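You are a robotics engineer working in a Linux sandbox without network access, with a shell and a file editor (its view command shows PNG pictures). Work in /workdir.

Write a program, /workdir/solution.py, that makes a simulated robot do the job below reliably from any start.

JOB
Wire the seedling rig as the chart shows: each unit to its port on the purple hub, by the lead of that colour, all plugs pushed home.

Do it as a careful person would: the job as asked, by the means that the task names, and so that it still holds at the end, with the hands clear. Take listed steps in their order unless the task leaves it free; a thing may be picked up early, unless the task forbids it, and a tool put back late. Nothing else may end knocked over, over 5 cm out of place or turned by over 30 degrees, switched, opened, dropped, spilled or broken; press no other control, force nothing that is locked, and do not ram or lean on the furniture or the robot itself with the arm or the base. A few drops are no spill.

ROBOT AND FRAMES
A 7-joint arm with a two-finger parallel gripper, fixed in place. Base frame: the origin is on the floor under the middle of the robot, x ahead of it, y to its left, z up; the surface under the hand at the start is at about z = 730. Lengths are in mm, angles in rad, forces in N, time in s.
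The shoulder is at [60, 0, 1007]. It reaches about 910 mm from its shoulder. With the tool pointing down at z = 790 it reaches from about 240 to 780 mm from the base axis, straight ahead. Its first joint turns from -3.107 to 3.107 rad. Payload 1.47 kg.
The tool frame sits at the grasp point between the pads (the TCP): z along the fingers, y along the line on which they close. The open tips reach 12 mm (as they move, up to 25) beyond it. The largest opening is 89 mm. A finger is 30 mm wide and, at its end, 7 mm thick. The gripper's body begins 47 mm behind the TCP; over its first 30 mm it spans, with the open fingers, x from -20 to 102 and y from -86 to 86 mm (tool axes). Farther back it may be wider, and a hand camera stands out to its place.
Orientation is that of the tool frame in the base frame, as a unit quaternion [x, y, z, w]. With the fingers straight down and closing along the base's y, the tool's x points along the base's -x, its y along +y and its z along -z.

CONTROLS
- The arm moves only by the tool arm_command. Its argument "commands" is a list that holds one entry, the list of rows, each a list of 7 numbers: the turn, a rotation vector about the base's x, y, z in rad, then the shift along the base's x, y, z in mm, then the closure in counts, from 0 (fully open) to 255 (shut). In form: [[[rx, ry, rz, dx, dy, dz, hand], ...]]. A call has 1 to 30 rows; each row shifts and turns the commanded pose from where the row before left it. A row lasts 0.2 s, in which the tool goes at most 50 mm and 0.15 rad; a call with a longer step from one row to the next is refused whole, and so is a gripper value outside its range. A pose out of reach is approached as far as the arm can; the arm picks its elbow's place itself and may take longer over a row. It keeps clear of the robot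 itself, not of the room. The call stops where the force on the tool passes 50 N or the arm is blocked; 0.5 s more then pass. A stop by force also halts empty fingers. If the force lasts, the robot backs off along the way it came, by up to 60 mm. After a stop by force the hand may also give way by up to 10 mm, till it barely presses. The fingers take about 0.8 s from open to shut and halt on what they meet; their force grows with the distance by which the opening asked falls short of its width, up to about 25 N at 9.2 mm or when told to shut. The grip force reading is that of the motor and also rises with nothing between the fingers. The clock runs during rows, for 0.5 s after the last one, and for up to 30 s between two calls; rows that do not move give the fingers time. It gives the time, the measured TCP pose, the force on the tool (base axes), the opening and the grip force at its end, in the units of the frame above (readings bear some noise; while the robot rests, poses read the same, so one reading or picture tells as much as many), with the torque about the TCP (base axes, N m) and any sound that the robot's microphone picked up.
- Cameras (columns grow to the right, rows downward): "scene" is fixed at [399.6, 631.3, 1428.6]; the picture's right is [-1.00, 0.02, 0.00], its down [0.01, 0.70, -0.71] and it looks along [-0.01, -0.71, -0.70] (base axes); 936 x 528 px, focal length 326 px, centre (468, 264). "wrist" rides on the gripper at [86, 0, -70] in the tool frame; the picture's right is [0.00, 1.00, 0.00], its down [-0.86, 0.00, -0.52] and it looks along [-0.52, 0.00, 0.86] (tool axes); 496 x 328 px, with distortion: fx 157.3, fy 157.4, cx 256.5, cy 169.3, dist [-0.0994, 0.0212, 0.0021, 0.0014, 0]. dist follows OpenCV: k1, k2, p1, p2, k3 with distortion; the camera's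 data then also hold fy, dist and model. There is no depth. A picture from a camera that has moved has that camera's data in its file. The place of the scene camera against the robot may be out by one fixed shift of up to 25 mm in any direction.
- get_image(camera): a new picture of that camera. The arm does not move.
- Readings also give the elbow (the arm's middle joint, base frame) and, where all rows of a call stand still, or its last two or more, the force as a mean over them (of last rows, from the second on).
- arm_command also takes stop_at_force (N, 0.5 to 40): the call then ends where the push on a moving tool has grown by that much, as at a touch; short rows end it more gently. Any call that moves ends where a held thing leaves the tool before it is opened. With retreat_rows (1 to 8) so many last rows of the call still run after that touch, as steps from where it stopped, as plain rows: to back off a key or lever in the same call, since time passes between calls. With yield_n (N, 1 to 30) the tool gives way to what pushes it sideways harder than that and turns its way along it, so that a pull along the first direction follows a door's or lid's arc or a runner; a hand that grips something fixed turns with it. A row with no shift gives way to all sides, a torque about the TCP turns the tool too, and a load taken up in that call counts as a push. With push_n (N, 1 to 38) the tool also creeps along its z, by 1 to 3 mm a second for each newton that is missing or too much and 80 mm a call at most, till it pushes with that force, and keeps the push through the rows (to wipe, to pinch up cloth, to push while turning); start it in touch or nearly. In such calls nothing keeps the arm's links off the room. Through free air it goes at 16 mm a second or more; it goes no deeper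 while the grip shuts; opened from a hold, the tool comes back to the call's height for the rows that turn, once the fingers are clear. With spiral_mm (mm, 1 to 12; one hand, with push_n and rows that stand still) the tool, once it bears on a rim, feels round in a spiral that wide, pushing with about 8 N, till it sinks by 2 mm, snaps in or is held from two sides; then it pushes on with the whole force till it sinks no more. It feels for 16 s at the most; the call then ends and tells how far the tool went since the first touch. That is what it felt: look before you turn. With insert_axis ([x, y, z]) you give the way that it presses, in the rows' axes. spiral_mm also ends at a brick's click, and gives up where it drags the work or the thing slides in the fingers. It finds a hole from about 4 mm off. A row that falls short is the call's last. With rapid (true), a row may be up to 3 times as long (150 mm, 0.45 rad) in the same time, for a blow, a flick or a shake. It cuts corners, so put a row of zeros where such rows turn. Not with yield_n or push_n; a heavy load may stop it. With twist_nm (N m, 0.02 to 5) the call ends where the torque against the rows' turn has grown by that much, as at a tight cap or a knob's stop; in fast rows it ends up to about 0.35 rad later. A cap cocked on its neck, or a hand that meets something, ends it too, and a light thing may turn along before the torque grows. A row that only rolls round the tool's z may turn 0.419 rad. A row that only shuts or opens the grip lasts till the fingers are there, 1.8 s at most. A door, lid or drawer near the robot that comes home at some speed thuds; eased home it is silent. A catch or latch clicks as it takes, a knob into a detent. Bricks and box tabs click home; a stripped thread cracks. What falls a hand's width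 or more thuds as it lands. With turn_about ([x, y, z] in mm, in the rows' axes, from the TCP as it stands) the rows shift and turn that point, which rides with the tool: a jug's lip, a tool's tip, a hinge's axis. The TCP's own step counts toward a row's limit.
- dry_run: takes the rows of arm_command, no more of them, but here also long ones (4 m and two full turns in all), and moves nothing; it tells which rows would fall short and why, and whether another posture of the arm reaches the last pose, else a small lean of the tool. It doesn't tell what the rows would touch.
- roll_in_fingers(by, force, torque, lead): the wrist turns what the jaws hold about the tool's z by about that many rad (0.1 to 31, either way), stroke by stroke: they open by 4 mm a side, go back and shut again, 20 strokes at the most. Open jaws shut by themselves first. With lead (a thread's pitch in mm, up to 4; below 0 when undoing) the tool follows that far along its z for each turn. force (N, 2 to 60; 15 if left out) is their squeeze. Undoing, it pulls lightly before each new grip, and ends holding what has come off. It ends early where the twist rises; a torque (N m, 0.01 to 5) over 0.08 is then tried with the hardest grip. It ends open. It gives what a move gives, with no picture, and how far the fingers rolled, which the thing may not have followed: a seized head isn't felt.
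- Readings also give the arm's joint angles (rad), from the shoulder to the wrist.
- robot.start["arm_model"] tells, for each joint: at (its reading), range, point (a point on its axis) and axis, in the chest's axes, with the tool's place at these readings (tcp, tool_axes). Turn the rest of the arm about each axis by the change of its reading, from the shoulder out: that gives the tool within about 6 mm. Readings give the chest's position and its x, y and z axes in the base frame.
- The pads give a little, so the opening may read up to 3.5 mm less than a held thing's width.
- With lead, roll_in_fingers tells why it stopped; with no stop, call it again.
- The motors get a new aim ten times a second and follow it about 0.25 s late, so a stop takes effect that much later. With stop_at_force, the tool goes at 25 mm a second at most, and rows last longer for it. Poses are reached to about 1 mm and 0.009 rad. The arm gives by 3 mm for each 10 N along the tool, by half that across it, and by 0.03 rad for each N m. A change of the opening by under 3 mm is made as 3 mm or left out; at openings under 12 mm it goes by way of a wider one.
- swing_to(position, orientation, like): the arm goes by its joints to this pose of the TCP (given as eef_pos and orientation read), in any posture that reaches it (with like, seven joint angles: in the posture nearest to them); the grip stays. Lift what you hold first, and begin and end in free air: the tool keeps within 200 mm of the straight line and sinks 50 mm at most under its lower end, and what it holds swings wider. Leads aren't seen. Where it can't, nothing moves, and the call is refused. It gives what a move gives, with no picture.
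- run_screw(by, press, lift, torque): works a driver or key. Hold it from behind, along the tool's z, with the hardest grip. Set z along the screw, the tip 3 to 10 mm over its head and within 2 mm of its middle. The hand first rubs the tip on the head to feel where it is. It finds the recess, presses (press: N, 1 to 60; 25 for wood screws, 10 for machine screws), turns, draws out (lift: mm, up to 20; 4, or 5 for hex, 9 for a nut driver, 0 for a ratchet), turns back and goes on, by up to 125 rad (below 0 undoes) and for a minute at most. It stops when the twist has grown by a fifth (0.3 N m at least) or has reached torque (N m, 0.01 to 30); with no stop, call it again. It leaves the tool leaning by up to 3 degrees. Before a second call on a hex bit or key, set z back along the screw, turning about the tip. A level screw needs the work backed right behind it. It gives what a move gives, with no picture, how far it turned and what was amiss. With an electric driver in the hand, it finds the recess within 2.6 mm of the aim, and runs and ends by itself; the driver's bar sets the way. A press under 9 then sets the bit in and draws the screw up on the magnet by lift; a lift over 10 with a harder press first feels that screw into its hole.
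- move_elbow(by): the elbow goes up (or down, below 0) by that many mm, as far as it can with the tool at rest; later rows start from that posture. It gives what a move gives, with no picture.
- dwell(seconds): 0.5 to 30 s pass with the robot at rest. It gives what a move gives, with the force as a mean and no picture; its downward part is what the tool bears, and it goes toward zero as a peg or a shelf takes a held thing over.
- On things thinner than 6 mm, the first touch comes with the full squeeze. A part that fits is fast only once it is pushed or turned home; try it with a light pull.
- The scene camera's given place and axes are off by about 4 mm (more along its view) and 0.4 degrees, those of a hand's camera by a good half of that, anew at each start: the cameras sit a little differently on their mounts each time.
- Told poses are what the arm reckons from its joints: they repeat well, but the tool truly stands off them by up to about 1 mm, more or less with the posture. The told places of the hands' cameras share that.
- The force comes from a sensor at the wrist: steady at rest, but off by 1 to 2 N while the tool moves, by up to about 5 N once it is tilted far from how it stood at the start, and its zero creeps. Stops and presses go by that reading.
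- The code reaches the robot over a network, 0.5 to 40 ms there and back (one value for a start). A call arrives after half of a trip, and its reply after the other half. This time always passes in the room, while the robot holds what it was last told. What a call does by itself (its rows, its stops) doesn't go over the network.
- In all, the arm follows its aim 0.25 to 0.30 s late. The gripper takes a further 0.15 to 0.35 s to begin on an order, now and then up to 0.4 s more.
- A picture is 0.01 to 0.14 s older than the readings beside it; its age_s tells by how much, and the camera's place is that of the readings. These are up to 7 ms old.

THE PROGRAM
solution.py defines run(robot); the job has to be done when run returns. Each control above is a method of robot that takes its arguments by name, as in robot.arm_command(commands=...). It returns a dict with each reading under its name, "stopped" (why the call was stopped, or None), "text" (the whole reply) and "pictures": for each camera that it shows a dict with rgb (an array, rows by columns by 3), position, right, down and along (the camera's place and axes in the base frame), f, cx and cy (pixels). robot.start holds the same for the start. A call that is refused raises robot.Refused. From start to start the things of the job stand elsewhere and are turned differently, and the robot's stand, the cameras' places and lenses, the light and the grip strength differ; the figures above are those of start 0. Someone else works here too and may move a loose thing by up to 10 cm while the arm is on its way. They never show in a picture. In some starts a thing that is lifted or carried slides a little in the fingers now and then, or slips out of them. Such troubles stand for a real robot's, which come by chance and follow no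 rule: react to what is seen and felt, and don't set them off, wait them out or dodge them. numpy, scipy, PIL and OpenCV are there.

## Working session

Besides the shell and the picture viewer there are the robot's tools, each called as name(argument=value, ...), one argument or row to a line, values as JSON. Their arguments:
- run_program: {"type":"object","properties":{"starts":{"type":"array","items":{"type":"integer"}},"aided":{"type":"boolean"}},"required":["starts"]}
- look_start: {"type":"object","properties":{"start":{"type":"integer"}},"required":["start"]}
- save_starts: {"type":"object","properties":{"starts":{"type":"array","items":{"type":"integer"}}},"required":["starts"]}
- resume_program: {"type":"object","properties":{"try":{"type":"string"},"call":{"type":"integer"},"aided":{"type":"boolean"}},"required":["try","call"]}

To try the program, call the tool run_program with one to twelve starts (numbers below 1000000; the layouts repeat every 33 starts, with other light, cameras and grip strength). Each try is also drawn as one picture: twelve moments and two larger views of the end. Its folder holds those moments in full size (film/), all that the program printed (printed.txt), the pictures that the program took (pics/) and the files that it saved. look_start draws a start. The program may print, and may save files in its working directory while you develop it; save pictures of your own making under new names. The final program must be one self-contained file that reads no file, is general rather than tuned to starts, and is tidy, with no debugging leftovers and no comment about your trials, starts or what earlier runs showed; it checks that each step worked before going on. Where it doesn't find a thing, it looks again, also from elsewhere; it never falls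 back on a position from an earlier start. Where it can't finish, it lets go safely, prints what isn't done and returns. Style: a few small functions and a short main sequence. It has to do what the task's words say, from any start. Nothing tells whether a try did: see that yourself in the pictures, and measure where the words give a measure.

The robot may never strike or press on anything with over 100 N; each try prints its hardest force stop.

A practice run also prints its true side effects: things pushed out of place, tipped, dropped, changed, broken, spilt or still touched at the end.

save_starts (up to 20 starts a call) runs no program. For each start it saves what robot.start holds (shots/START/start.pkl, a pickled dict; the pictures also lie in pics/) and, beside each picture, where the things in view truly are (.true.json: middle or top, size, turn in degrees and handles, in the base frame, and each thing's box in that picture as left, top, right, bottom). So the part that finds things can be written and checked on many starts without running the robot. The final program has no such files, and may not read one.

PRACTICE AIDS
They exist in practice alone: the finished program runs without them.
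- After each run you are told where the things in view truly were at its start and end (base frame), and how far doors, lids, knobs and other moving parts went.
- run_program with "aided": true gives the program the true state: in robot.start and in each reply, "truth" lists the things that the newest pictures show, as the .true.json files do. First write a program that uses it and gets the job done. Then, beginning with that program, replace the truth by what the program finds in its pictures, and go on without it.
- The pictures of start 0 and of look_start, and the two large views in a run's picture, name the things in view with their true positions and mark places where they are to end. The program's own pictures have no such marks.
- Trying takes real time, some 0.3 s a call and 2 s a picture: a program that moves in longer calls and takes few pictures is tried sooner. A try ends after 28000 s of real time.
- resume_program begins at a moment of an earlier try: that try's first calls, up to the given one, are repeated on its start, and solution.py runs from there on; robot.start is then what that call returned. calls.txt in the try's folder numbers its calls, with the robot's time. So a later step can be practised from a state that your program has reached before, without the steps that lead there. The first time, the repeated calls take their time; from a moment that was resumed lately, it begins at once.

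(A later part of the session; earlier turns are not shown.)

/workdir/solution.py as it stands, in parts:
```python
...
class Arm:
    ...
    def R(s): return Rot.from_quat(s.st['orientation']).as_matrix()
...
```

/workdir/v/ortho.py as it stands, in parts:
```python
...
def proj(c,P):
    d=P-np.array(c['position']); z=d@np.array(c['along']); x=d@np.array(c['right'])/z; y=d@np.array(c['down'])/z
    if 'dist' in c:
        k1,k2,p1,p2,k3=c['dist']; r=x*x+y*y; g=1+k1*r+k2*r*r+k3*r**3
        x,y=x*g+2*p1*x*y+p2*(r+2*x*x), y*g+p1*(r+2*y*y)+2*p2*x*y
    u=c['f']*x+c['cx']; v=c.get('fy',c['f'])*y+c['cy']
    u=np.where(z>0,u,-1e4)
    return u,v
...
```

View /workdir/v/a.png

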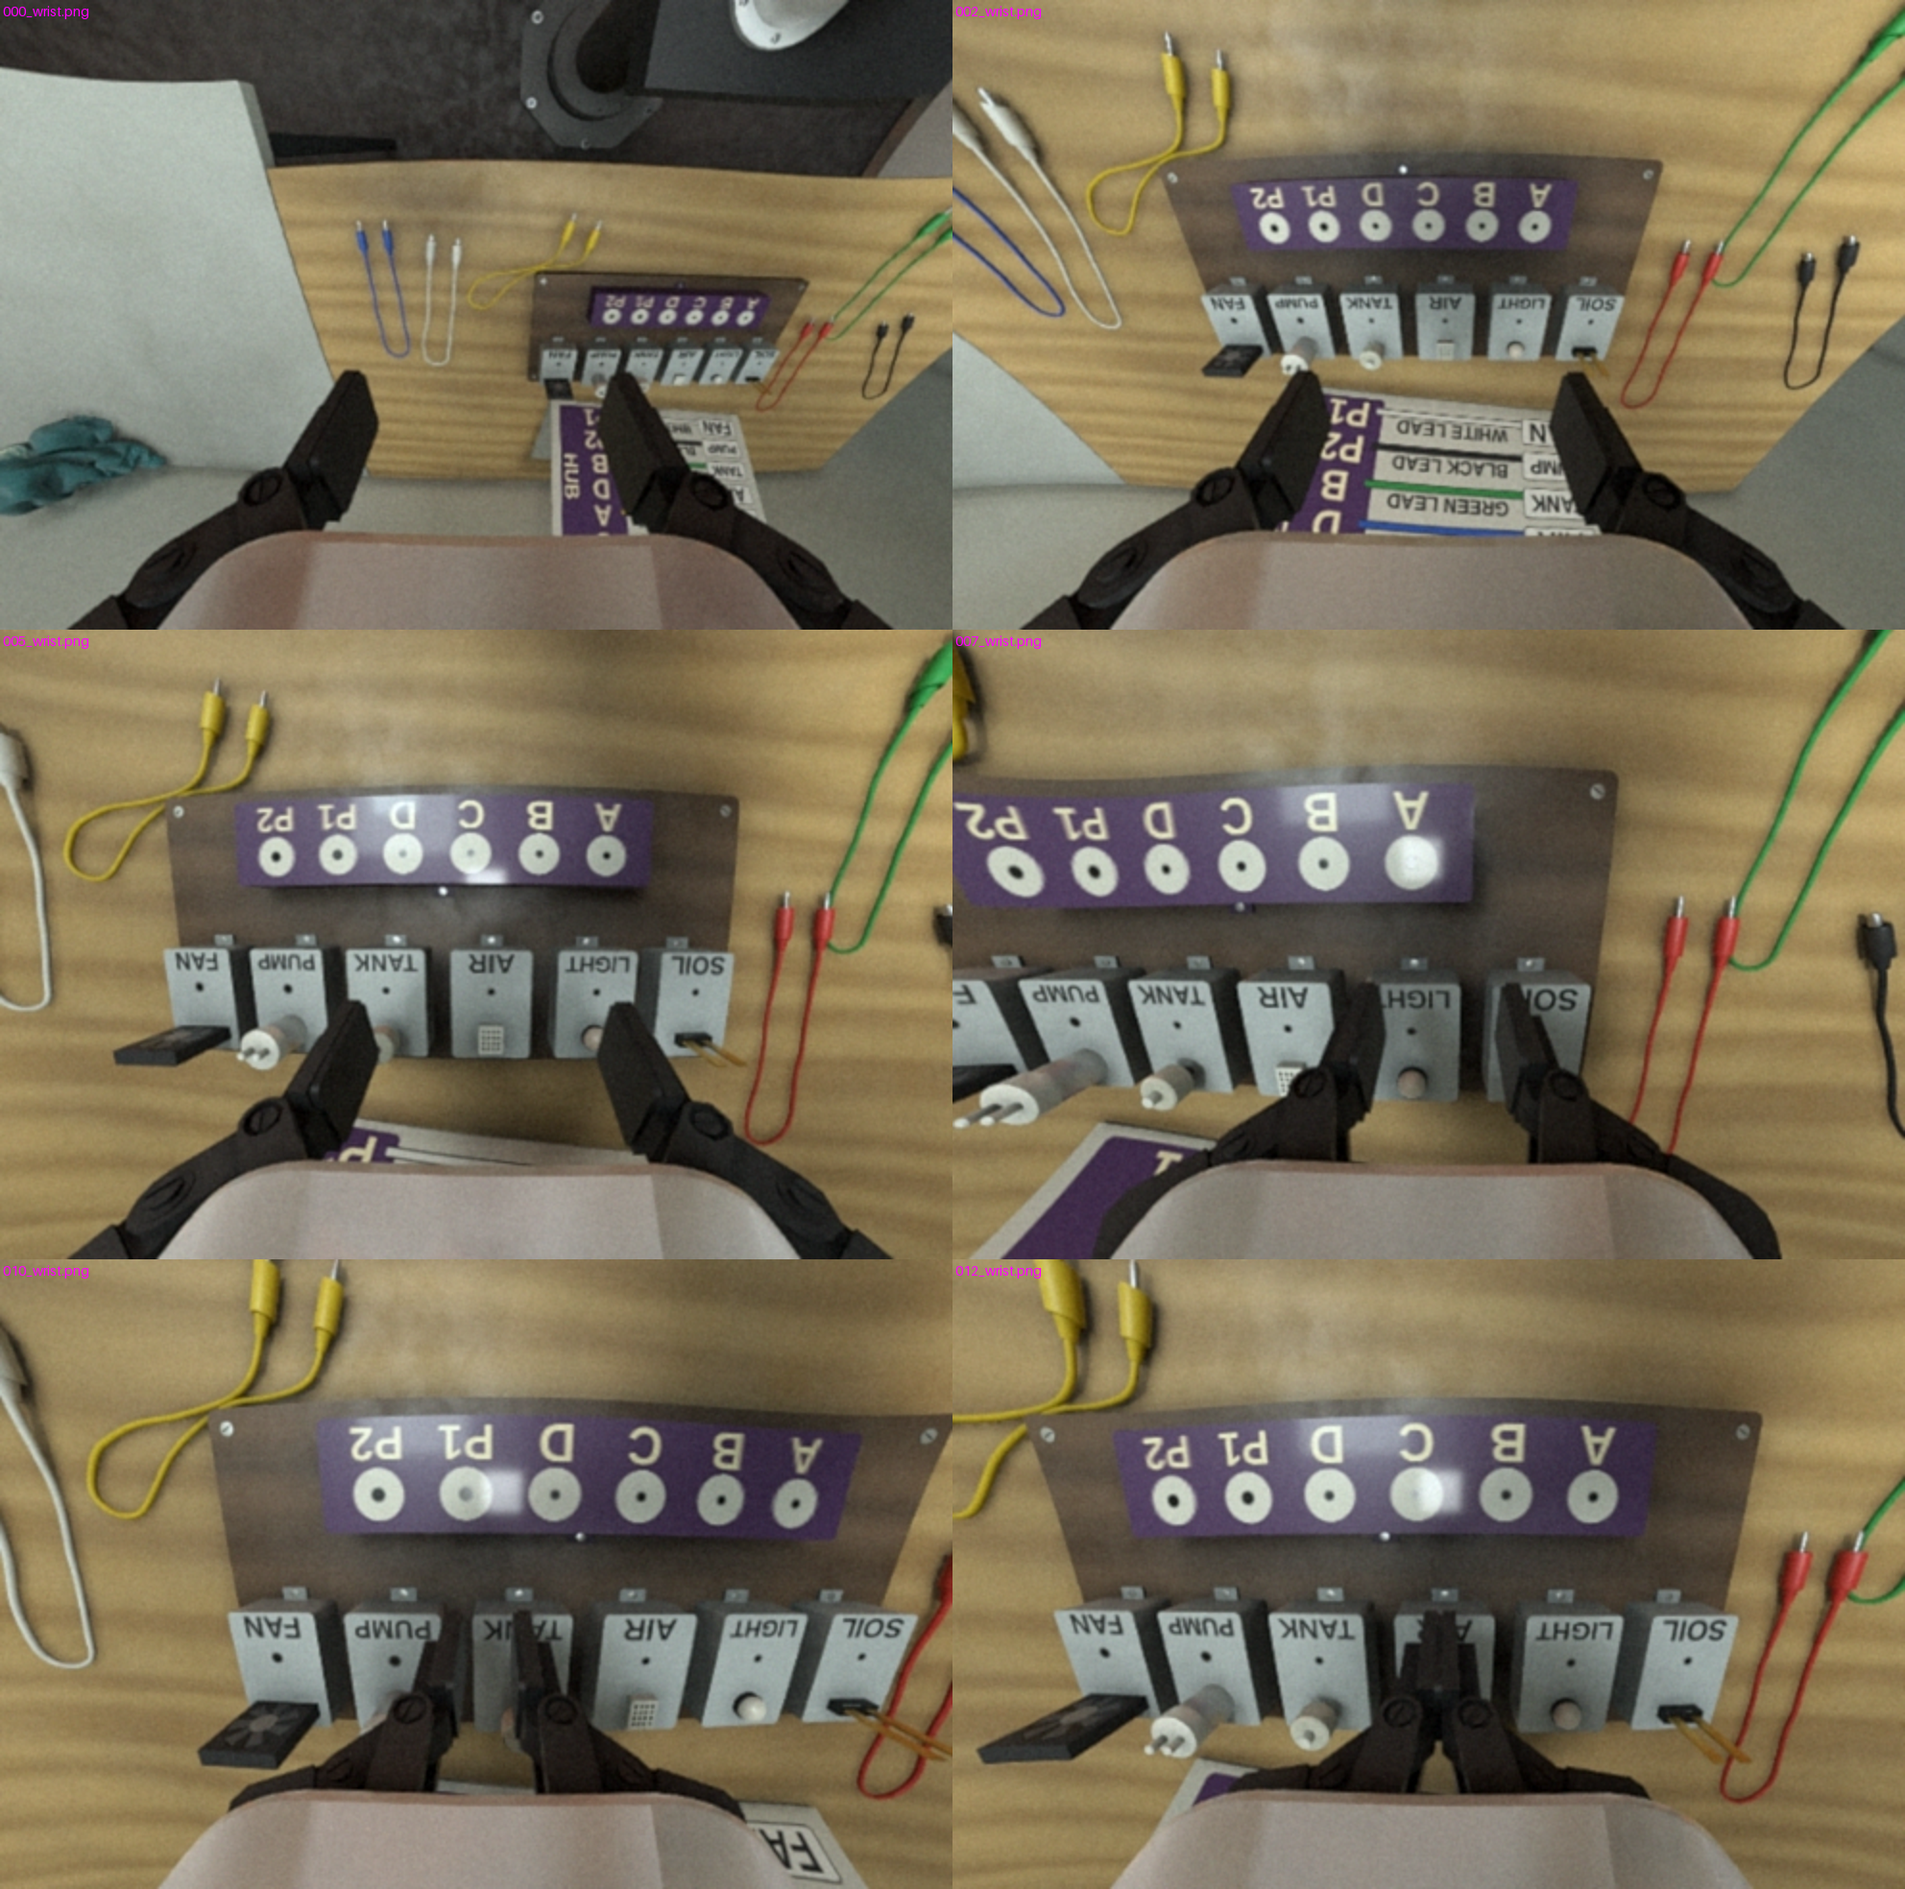

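View /workdir/v/b.png

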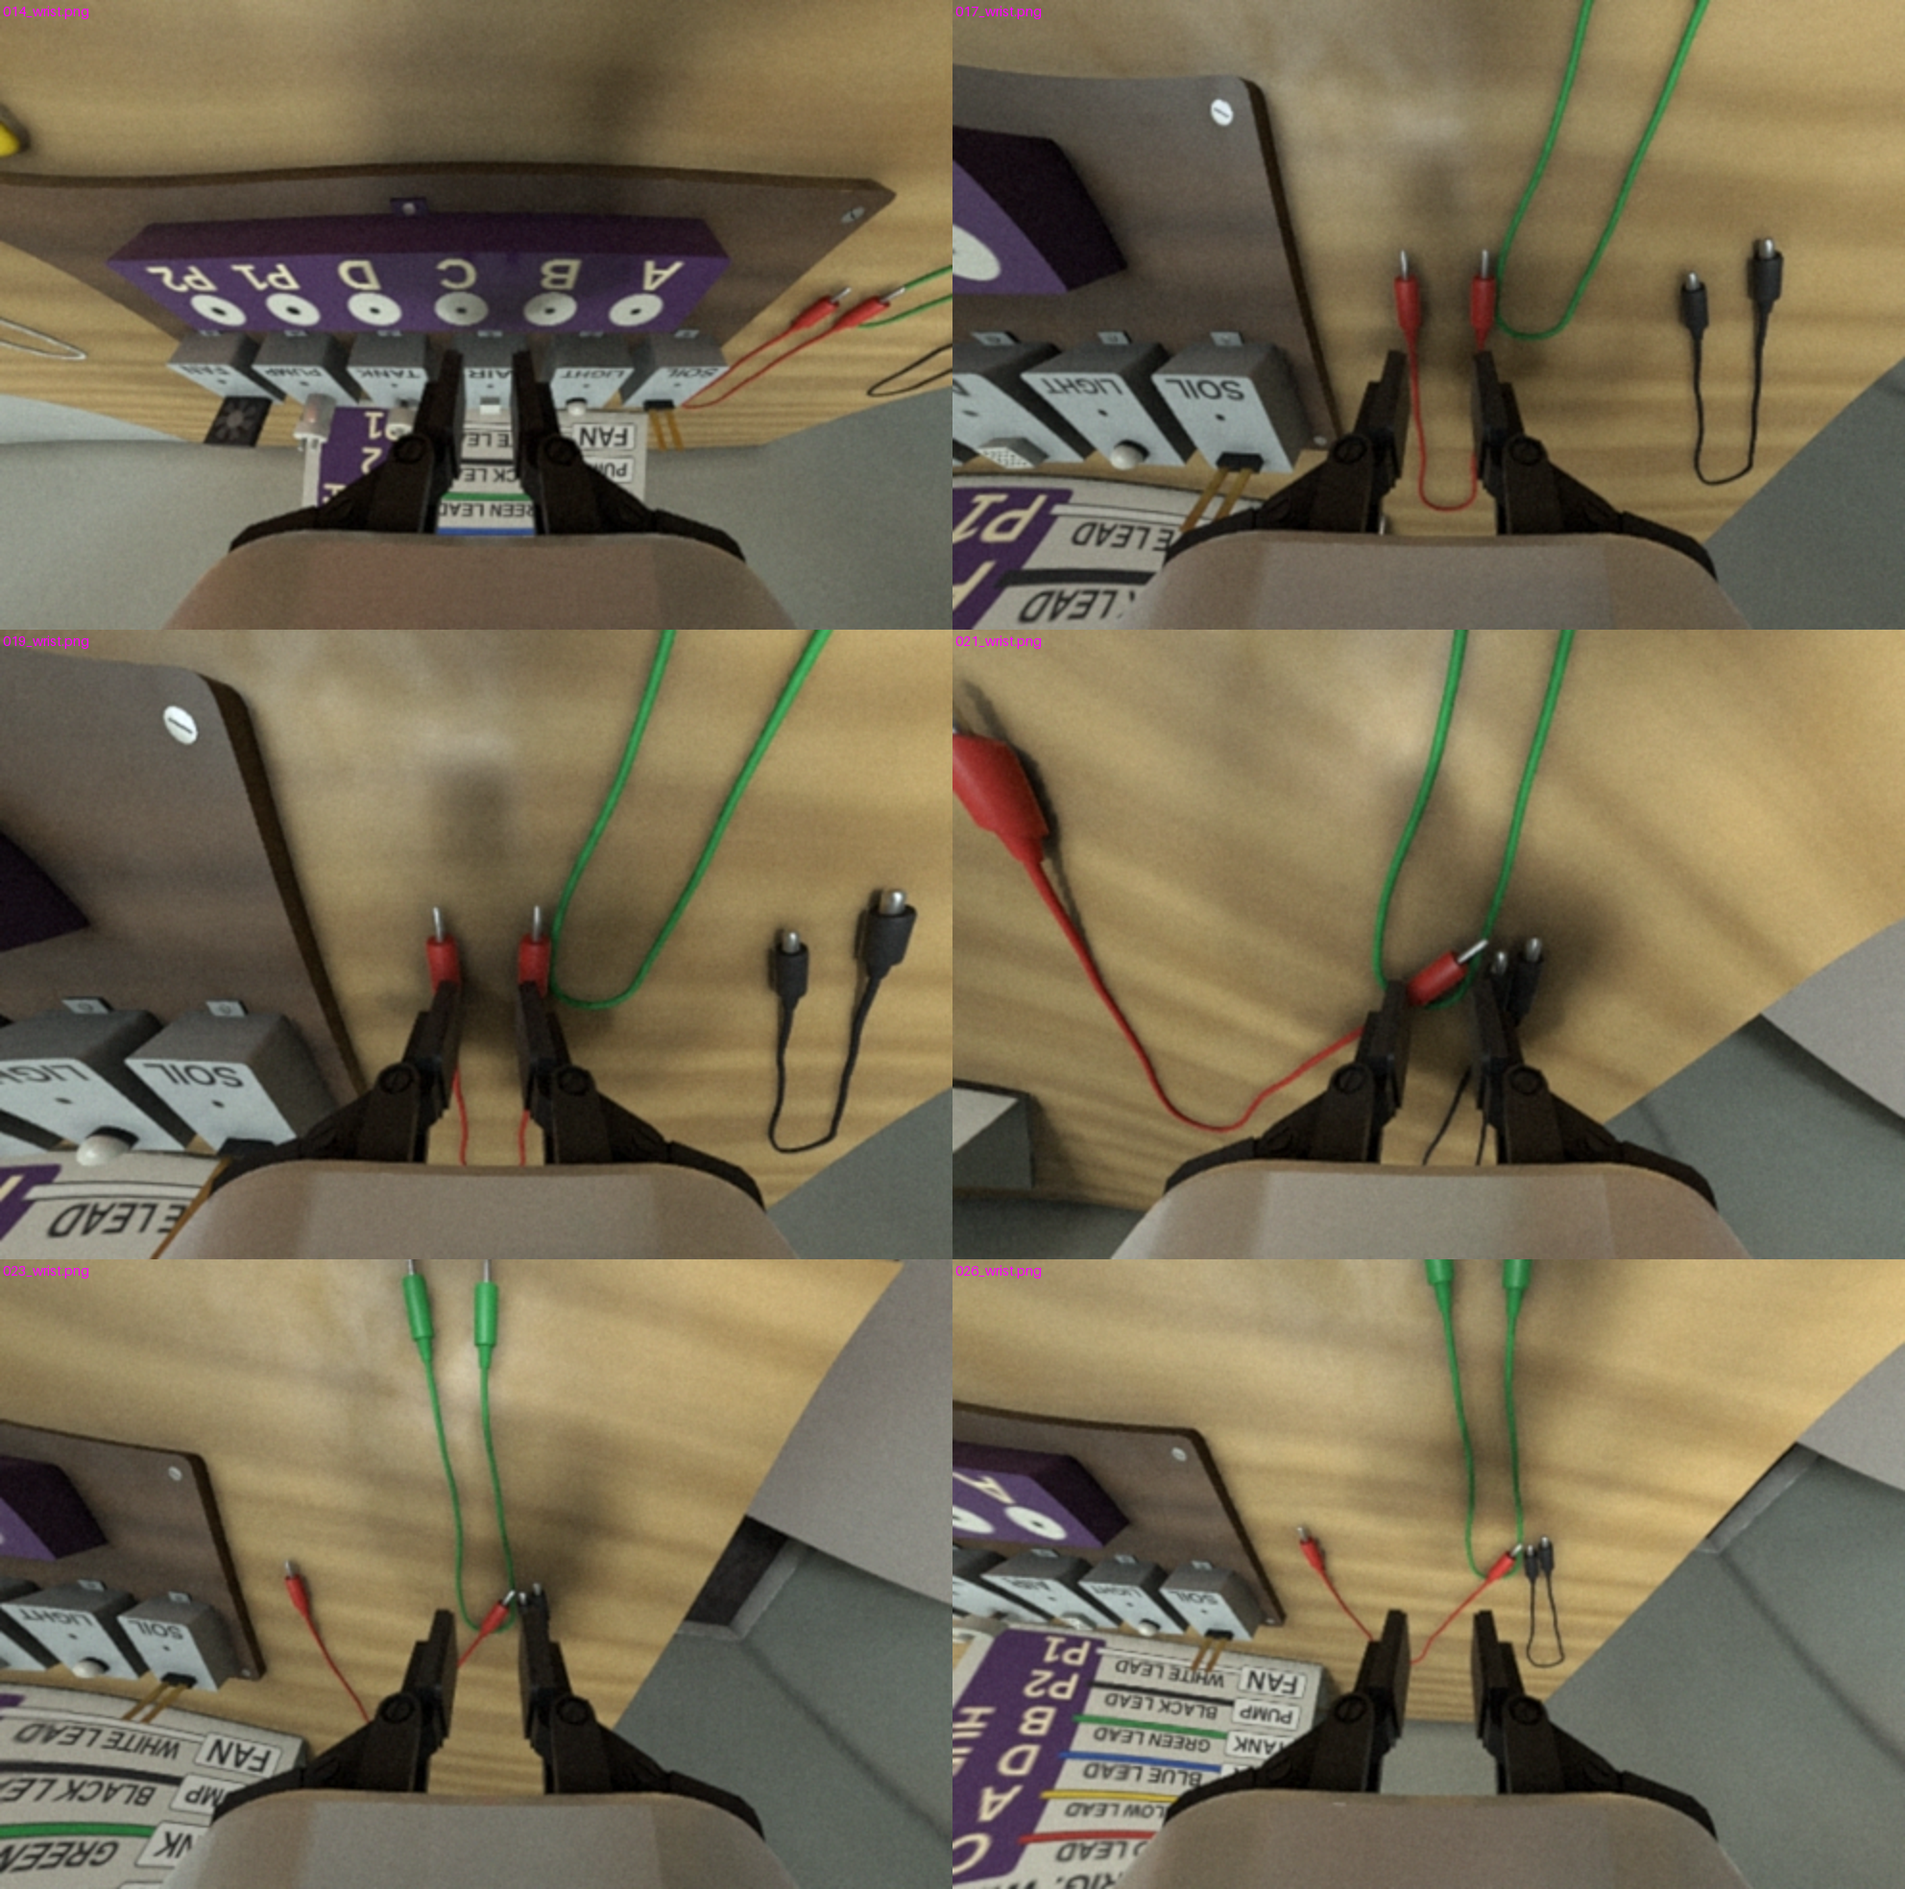

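```bash
cd /workdir; cat > v/geo.py <<'E'
import json, numpy as np, cv2, glob
from ortho import proj
from scipy.optimize import least_squares
from scipy.spatial.transform import Rotation as Rot
def load(p):
    c=json.load(open(p+'.json')); c['rgb']=cv2.imread(p+'.png')[:,:,::-1].copy(); return c
def ortho(c,x0,x1,y0,y1,z,res=0.5):
    X,Y=np.meshgrid(np.arange(x1,x0,-res),np.arange(y1,y0,-res),indexing='ij')
    u,v=proj(c,np.stack([X,Y,X*0+z],-1))
    return cv2.remap(c['rgb'],u.astype('f4'),v.astype('f4'),cv2.INTER_CUBIC)
def ray(c,u,v):
    K=np.array([[c['f'],0,c['cx']],[0,c.get('fy',c['f']),c['cy']],[0,0,1]])
    x,y=cv2.undistortPointsIter(np.array([[[u,v]]],float),K,np.array(c.get('dist',np.zeros(5)),float),None,None,(3,50,1e-9))[0,0]
    d=x*np.array(c['right'])+y*np.array(c['down'])+np.array(c['along']); return d/np.linalg.norm(d)
def tri(obs):
    A=np.zeros((3,3));b=np.zeros(3)
    for c,u,v in obs:
        d=ray(c,u,v); M=np.eye(3)-np.outer(d,d); A+=M;b+=M@np.array(c['position'])
    p=np.linalg.solve(A,b); return p,[np.round(np.array(proj(c,p))-[u,v],1) for c,u,v in obs]
E
cat > v/t1.py <<'E'
from geo import *
D='runs/004_start0/pics/'
C={k:load(D+f'{k:03d}_wrist') for k in (2,5,7,10,12,14,17,19)}
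s=1984/1932/2
def px(k,x,y):
    ox,oy={2:(496,0),5:(0,328),7:(496,328),10:(0,656),12:(496,656),14:(0,0),17:(496,0),19:(0,328)}[k]
    return (C[k],x*s-ox,y*s-oy)
pts={'A':[(2,1557,230),(5,615,868),(10,807,1525),(12,1615,1519),(14,644,315)],
'B':[(2,1503,229),(5,547,866),(7,1342,876),(10,731,1521),(12,1527,1516),(14,557,315)],
'D':[(2,1395,229),(7,1182,881),(10,562,1516),(12,1348,1517),(14,380,315)],
'P1':[(2,1342,230),(5,342,867),(7,1110,884),(10,473,1516),(12,1265,1519),(14,297,315)],
'P2':[(2,1292,232),(5,280,869),(7,1030,884),(10,384,1516),(12,1190,1522),(14,221,315)],
'SOIL':[(2,1613,326),(5,705,1007),(10,873,1680),(12,1711,1685),(17,1235,425),(19,222,1119)],
'LIGHT':[(2,1541,325),(5,605,1006),(7,1431,1046),(10,768,1682),(12,1593,1686),(17,1120,418),(19,65,1116)],
'AIR':[(2,1465,325),(5,498,1006),(7,1306,1043),(10,655,1685)],
'TANK':[(2,1390,325),(5,391,1005),(7,1194,1040),(12,1337,1684)],
'PUMP':[(2,1319,325),(5,291,1003),(7,1090,1037),(10,400,1685),(12,1223,1680)],
'FAN':[(2,1251,325),(5,202,1001),(10,281,1682),(12,1120,1677)],
'screwNL':[(2,1671,177),(5,736,822),(7,1620,802),(12,1767,1452),(17,1239,113),(19,183,735),(14,864,217)],
'screwNR':[(2,1189,180),(5,181,823),(10,230,1449),(12,1062,1455)],
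'screwFL':[(17,1340,447)],
'pumptop':[(5,262,1067),(7,1022,1118),(12,1190,1760)],
'pumpnozzle':[(5,243,1072),(7,973,1139),(12,1166,1776)],
'tanktop':[(2,1390,366),(7,1166,1116),(12,1327,1760)],
'soiltip':[(5,752,1078),(12,1772,1785)],
'soiltip2':[(5,733,1080),(12,1742,1786)],
'fantopR':[(2,1221,380),(5,117,1078),(10,204,1789),(12,997,1786)],
'fantopL':[(2,1265,380),(5,181,1078),(10,281,1792),(12,1083,1786)],
'hubNR':[(2,1249,187),(5,239,816),(10,322,1440),(12,1130,1452),(14,108,266)],
'hubFL':[(2,1590,252),(5,661,899),(7,1493,912),(10,848,1560),(12,1668,1557)],
'soilNL':[(5,743,966),(7,1613,998),(10,930,1638),(12,1762,1638),(17,1267,381)],
'soilFL':[(12,1738,1748),(17,1313,474),(2,1637,365)],
}
for k,o in pts.items():
    if len(o)>1:
        p,r=tri([px(*q) for q in o]); print(k,np.round(p,1),np.abs(r).max())
a=ortho(C[17],440,540,240,330,736,0.125); b=ortho(C[17],440,540,390,480,736,0.125);c=ortho(load(D+'023_wrist'),270,370,320,410,736,.125)
cv2.imwrite('v/a.png',np.hstack([a,b,c])[:,:,::-1])
E
python3 v/t1.py; python3 - <<'E'
from PIL import Image
a=Image.open('/workdir/shots/17/pics/000_scene.png').crop((230,0,560,290)).resize((990,870),Image.BICUBIC)
b=Image.open('/workdir/shots/8/pics/000_scene.png').crop((620,0,785,145)).resize((990,870),Image.BICUBIC)
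im=Image.new('RGB',(1980,870));im.paste(a,(0,0));im.paste(b,(990,0));im.save('/workdir/v/b.png')
E
```

```text
A [452.   93.6 768.2] 1.4
B [451.4  49.4 768.4] 1.0
D [451.1 -38.4 768. ] 0.9
P1 [450.9 -82.4 767.8] 1.1
P2 [ 450.6 -126.4  767.7] 1.1
SOIL [543.2 162.9 768. ] 1.3
LIGHT [542.6  91.4 767.2] 1.1
AIR [542.2  19.  767.8] 1.1
TANK [541.8 -53.2 767.6] 0.3
PUMP [ 541.5 -124.8  768. ] 0.9
FAN [ 540.9 -195.6  768.8] 0.8
screwNL [408.9 196.8 740.6] 2.4
screwNR [ 407.  -228.1  740.9] 0.8
pumptop [ 572.6 -127.   799.4] 1.3
pumpnozzle [ 572.2 -130.   810.1] 1.0
tanktop [569.3 -50.  797.4] 1.6
soiltip [574.2 166.5 812.1] 0.3
soiltip2 [576.9 155.8 809.1] 1.1
fantopR [ 578.3 -215.8  810.2] 1.3
fantopL [ 575.7 -169.8  812.9] 3.5
hubNR [ 414.3 -154.4  767.5] 3.9
hubFL [470.  124.6 767.9] 1.1
soilNL [515.1 190.  767. ] 1.2
soilFL [586.2 194.3 769.6] 3.2
```

View /workdir/v/a.png

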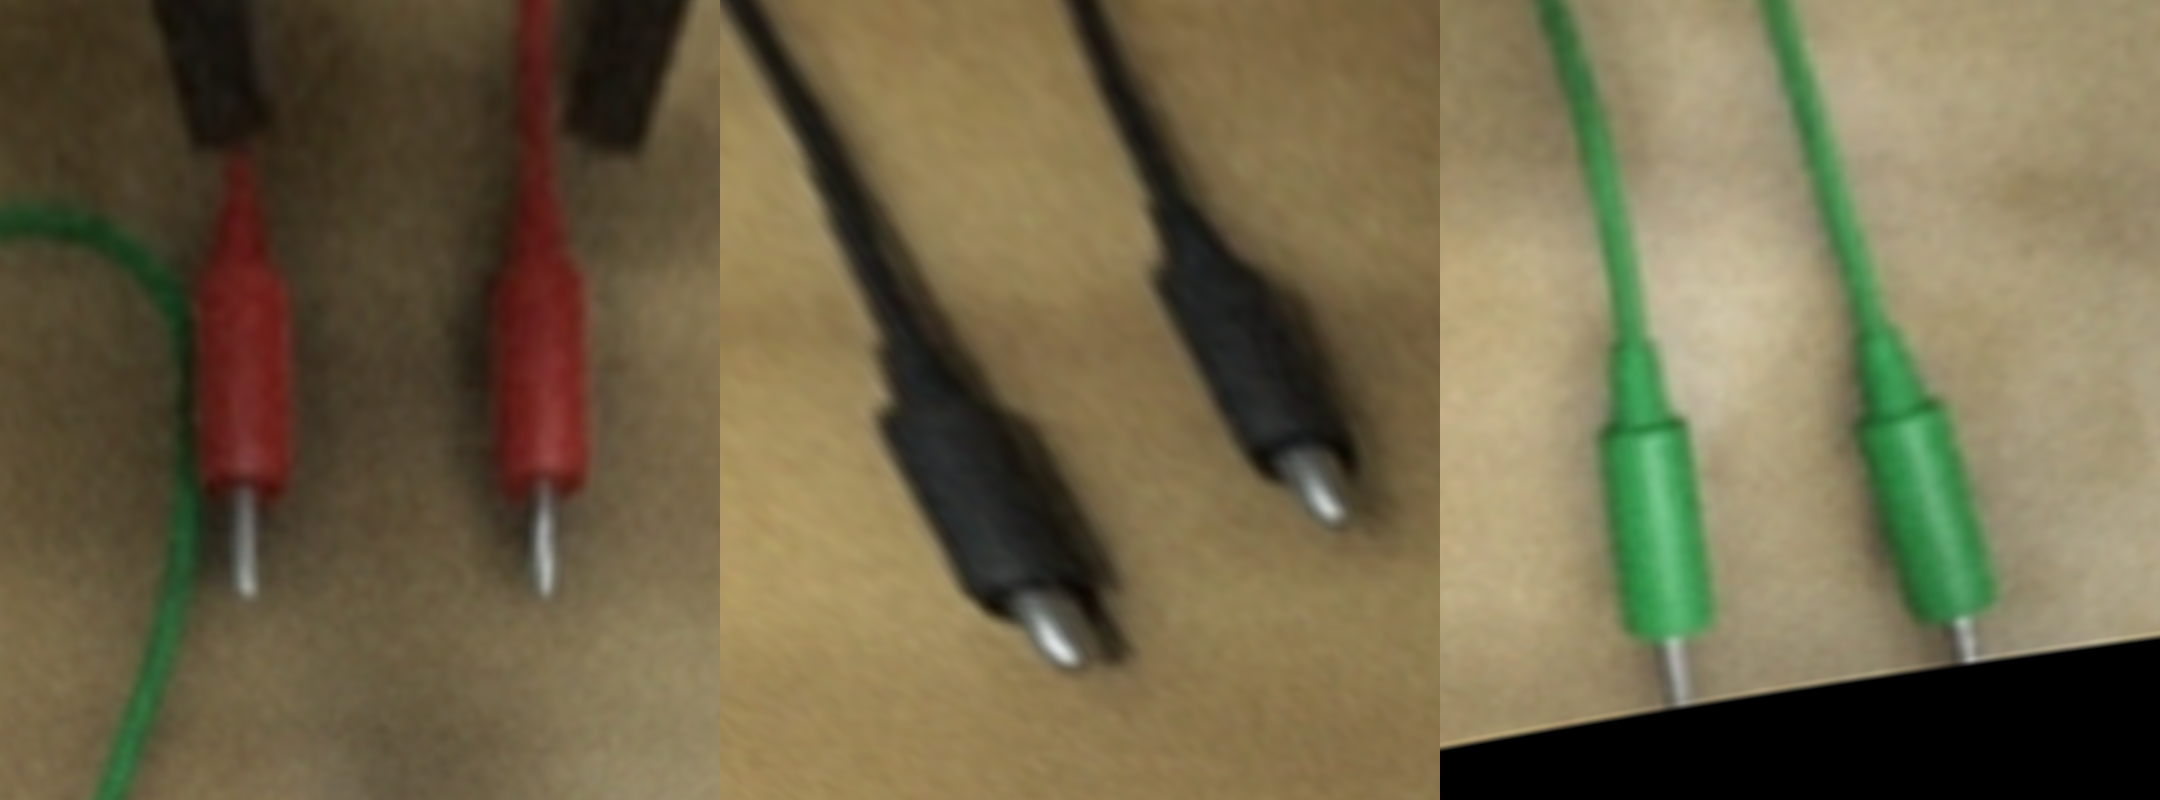

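View /workdir/v/b.png

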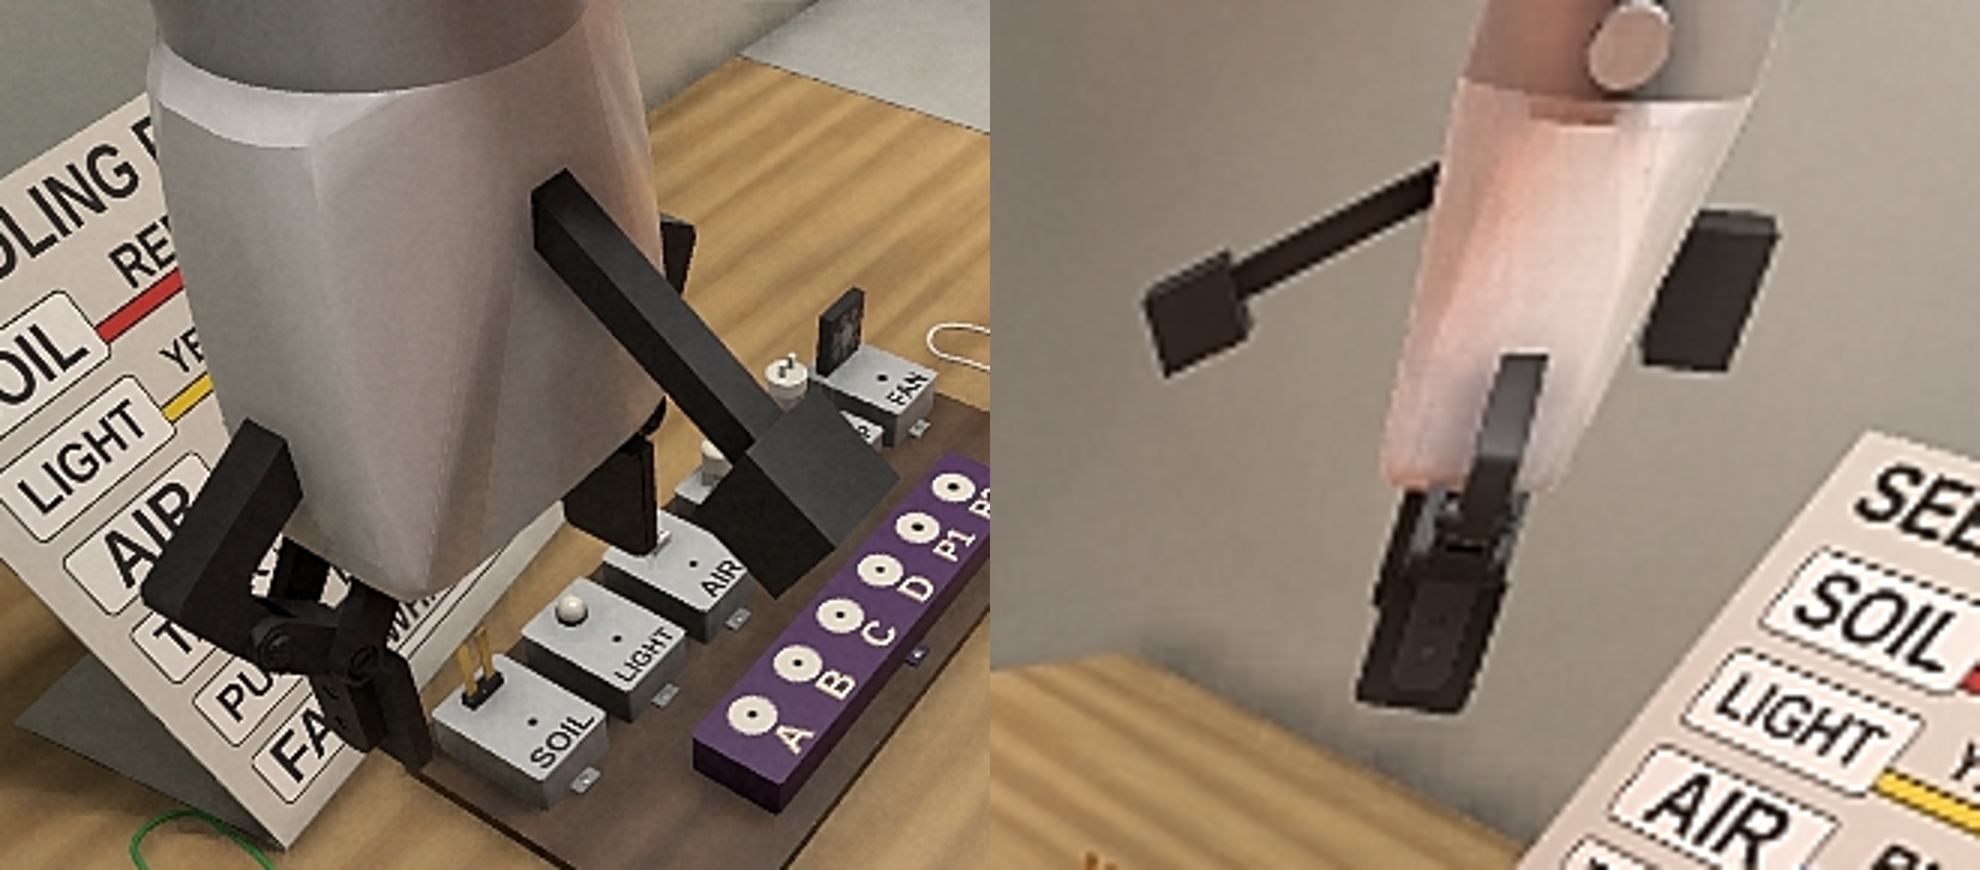

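```bash
cd /workdir; cat > v/t2.py <<'E'
from geo import *
import pickle
out=[]
for s in (8,7,19,29):
    d=pickle.load(open(f'shots/{s}/start.pkl','rb')); c=d['pictures']['scene']
    p=np.array(d['eef_pos']); R=Rot.from_quat(d['orientation']).as_matrix()
    Z,X=np.meshgrid(np.arange(-280,50,.4),np.arange(-90,120,.4),indexing='ij')
    P=p+np.stack([X,X*0,Z],-1)@R.T
    print(s,np.round(R.T@(c['position']-p)))
    u,v=proj(c,P); im=cv2.remap(c['rgb'],u.astype('f4'),v.astype('f4'),cv2.INTER_CUBIC)
    im=np.clip(255*(im/255.)**.6,0,255).astype('u1')
    for x in range(-80,120,20): cv2.line(im,(int((x+90)/.4),0),(int((x+90)/.4),900),(0,255,0) if x==0 else (0,120,255),1)
    for z in range(-280,50,20): cv2.line(im,(0,int((z+280)/.4)),(900,int((z+280)/.4)),(0,255,0) if z==0 else (0,120,255),1)
    out.append(im)
cv2.imwrite('v/a.png',np.hstack(out)[:,:,::-1])
E
python3 v/t2.py
```

```text
8 [  54. -926. -275.]
7 [  39. -925. -413.]
19 [-282. -914. -191.]
29 [  33. -881. -276.]
```

View /workdir/v/a.png

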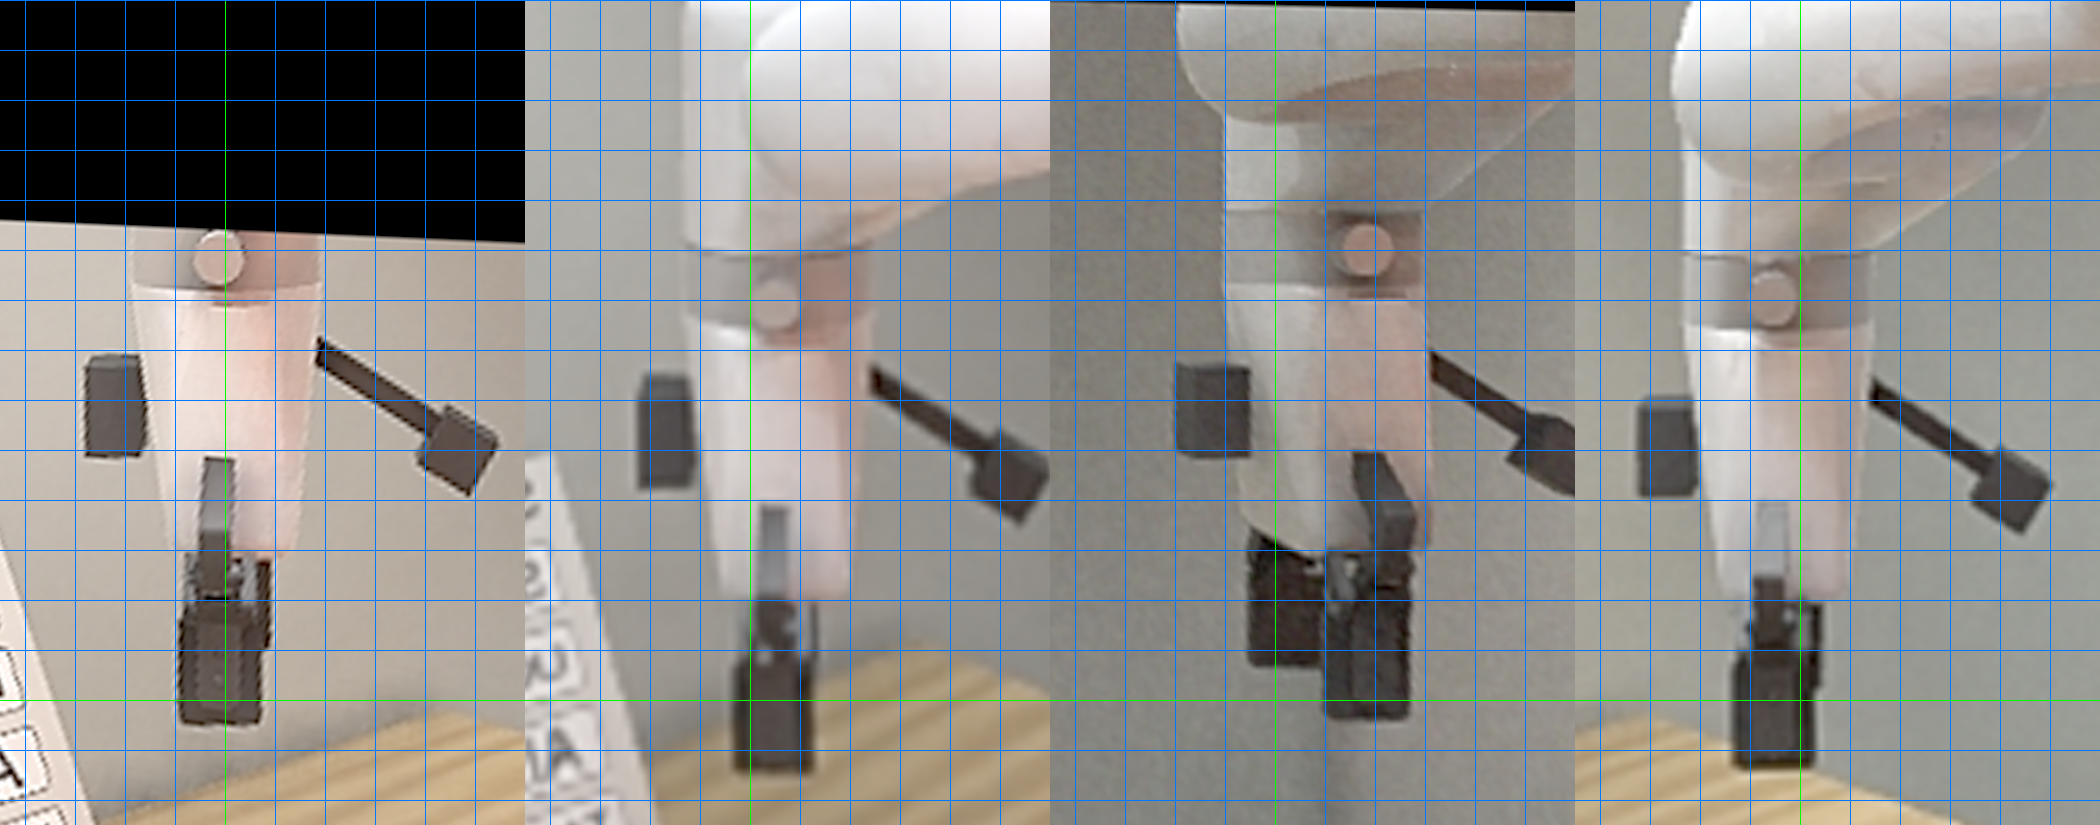

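```bash
cd /workdir; cat > v/lib0.py <<'E'
import numpy as np, time
from scipy.spatial.transform import Rotation as Rot
UP=np.array([0,0,1.])
def unit(v): return np.asarray(v,float)/np.linalg.norm(v)
def heading(a): return np.array([np.cos(a),np.sin(a),0.])
def rot(w): return Rot.from_rotvec(w).as_matrix()
def tool(az,lean):
    "camera toward az; lean>0: fingers point toward az"
    return rot(UP*az)@rot([0,-lean,0])@np.diag([1.,-1,-1])
class Arm:
    def __init__(s, robot):
        s.r=robot; s.st=robot.start; s.hand=0
        m=robot.start.get('arm_model') or MODEL
        s.at=np.array(m['at']); s.lim=np.array(m['range']); s.pt=np.array(m['point'])+[0,0,1007]; s.ax=np.array([unit(a) for a in m['axis']])
        s.p0=np.array(m['tcp'])+[0,0,1007]; s.R0=np.array(m['tool_axes']).T
    def fk(s,q):
        R=np.eye(3); t=np.zeros(3); P=[];A=[]
        for Ri,pt,ax in zip(rot(s.ax*(q-s.at)[:,None]),s.pt,s.ax):
            P.append(R@pt+t);A.append(R@ax); t=t+R@(pt-Ri@pt); R=R@Ri
        return R@s.p0+t,R@s.R0,np.array(P),np.array(A)
    def ik(s,p,R,q):
        q=np.array(q,float)
        for i in range(80):
            pp,RR,P,A=s.fk(q); e=np.r_[(p-pp)/300,Rot.from_matrix(R@RR.T).as_rotvec()]
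            J=np.vstack([np.cross(A,pp-P).T/300,A.T]); Ji=J.T@np.linalg.inv(J@J.T+1e-3*np.eye(6))
            n=np.zeros(7); n[2]=-.5*q[2]
            d=Ji@e+(n-Ji@J@n)*(i<50); q=np.clip(q+d*min(1,.4/max(1e-9,np.abs(d).max())),s.lim[:,0]+.05,s.lim[:,1]-.05)
        return q,np.linalg.norm(e)
    def posture(s,p,R):
        o=[]
        for q7 in (-2,0,2):
            q,e=s.ik(np.array(p),R,[np.arctan2(p[1],p[0]-60),0,0,1.8,0,1.2,q7])
            if e<.005: o.append((np.abs(q[[2,4]]).sum(),q))
        return min(o,key=lambda t:t[0])[1]
    @property
    def p(s): return np.array(s.st['eef_pos'],float)
    @property
    def R(s): return Rot.from_quat(s.st['orientation']).as_matrix()
    def rep(s,t,p=None):
        print(t,None if p is None else np.round(s.p-p,1),s.st['eef_pos'],s.st['stopped'],s.st['clock'],'F',s.st['ft_force'],s.st['moment'],'w',s.st['grip_width'],s.st['grip_force'],s.st['joint angles'],{k:v for k,v in s.st.items() if k not in ('text','truth','pictures','eef_pos','stopped','clock','ft_force','moment','grip_width','grip_force','joint angles','orientation','elbow','chest position','chest axes',"joints allow a turn about the tool's z of")})
    def swing(s,p,R):
        q=s.posture(p,R); print('like',np.round(q,2))
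        s.st=s.r.swing_to(position=[float(v) for v in p],orientation=Rot.from_matrix(R).as_quat().tolist(),like=q.tolist()); s.rep('swing',p)
    def go(s,p,R=None,hand=None,step=30,**k):
        if hand is not None: s.hand=hand
        R=s.R if R is None else R
        d=np.array(p)-s.p; w=Rot.from_matrix(R@s.R.T).as_rotvec()
        n=int(max(1,np.ceil(np.linalg.norm(d)/step),np.ceil(np.linalg.norm(w)/.13)))
        row=[*(w/n),*(d/n),s.hand]
        s.st=s.r.arm_command(commands=[[list(map(float,row))]*n],**k); s.rep('go',p)
    def still(s,n=1,hand=None,**k):
        if hand is not None: s.hand=hand
        s.st=s.r.arm_command(commands=[[[0,0,0,0,0,0,s.hand]]*n],**k); s.rep('still')
    def pics(s):
        s.r.get_image(camera='wrist'); r=s.r.get_image(camera='scene')
        for t in r.get('truth',[]):
            if 'plug' in t['name'] and t['name'].split()[0] in WATCH:
                print('   ',t['name'],t['centre'],t['yaw'],t['tilt'],'in tool',np.round(s.R.T@(np.array(t['centre'])-s.p),1))
        return r
WATCH=['green']
MODEL={'at': [-0.84736, -0.26651, -0.02059, 1.97257, -0.00524, 1.43518, 2.27539], 'range': [[-3.05433, 3.05433], [-2.02458, 2.05949], [-3.05433, 3.05433], [-0.05236, 3.15905], [-3.05433, 3.05433], [-1.65806, 3.10669], [-3.05433, 3.05433]], 'point': [[60.0, 0.0, 0.0], [60.0, 0.0, 0.0], [8.9, 57.8, 282.7], [41.6, 19.2, 296.5], [267.8, -247.7, 327.1], [267.8, -247.7, 327.1], [317.1, -305.6, 230.1]], 'axis': [[0.0, 0.0, 1.0], [0.7495, 0.662, 0.0], [-0.1744, 0.1974, 0.9647], [0.7625, 0.647, 0.0054], [0.6416, -0.755, -0.1349], [0.762, 0.6476, 0.0002], [0.0004, -0.0001, -1.0]], 'tcp': [317.1, -305.6, 80.3], 'tool_axes': [[-1.0, 0.0003, -0.0004], [0.0003, 1.0, -0.0001], [0.0004, -0.0001, -1.0]]}
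E
cat v/lib0.py - > solution.py <<'E'
def run(robot):
    a=Arm(robot); th=np.radians(60)
    az=np.radians(167); d=heading(az); c=np.array([304,349,736.])
    face=c+d*11
    hold=face-d*19
    R=tool(az,th)
    G=np.array([-12,0,19.])
    a.go(a.p+[0,0,30],hand=170)
    a.swing([330,200,1000],tool(az,0.3))
    a.swing(hold-R@G+UP*100,R); a.pics()
    a.go(hold-R@G+UP*25,R); a.pics()
    a.go(hold-R@G-UP*10,R,stop_at_force=3,step=3); a.still(3)
    p=a.p; print('touch',p, (a.R@[-15,0,24]+p)[2])
    a.go(p+UP*1.5,R); a.still(3); a.pics()
    a.still(1,255); a.still(3); a.pics()
    a.go(a.p+UP*60,R); a.pics()
    R2=tool(np.radians(150),th-np.pi/2)
    a.go([360,250,880],tool(az,0.2)); a.pics()
    a.go([460,120,880],R2); a.pics()
    tip=G+33*np.array([.5,0,.866])
    a.go(np.array([541.8,-53.2,790])-R2@tip+UP*50,R2); a.pics()
    a.go(np.array([541.8,-53.2,774])-R2@tip,R2); a.pics()
E
```

```text
(no output)
```

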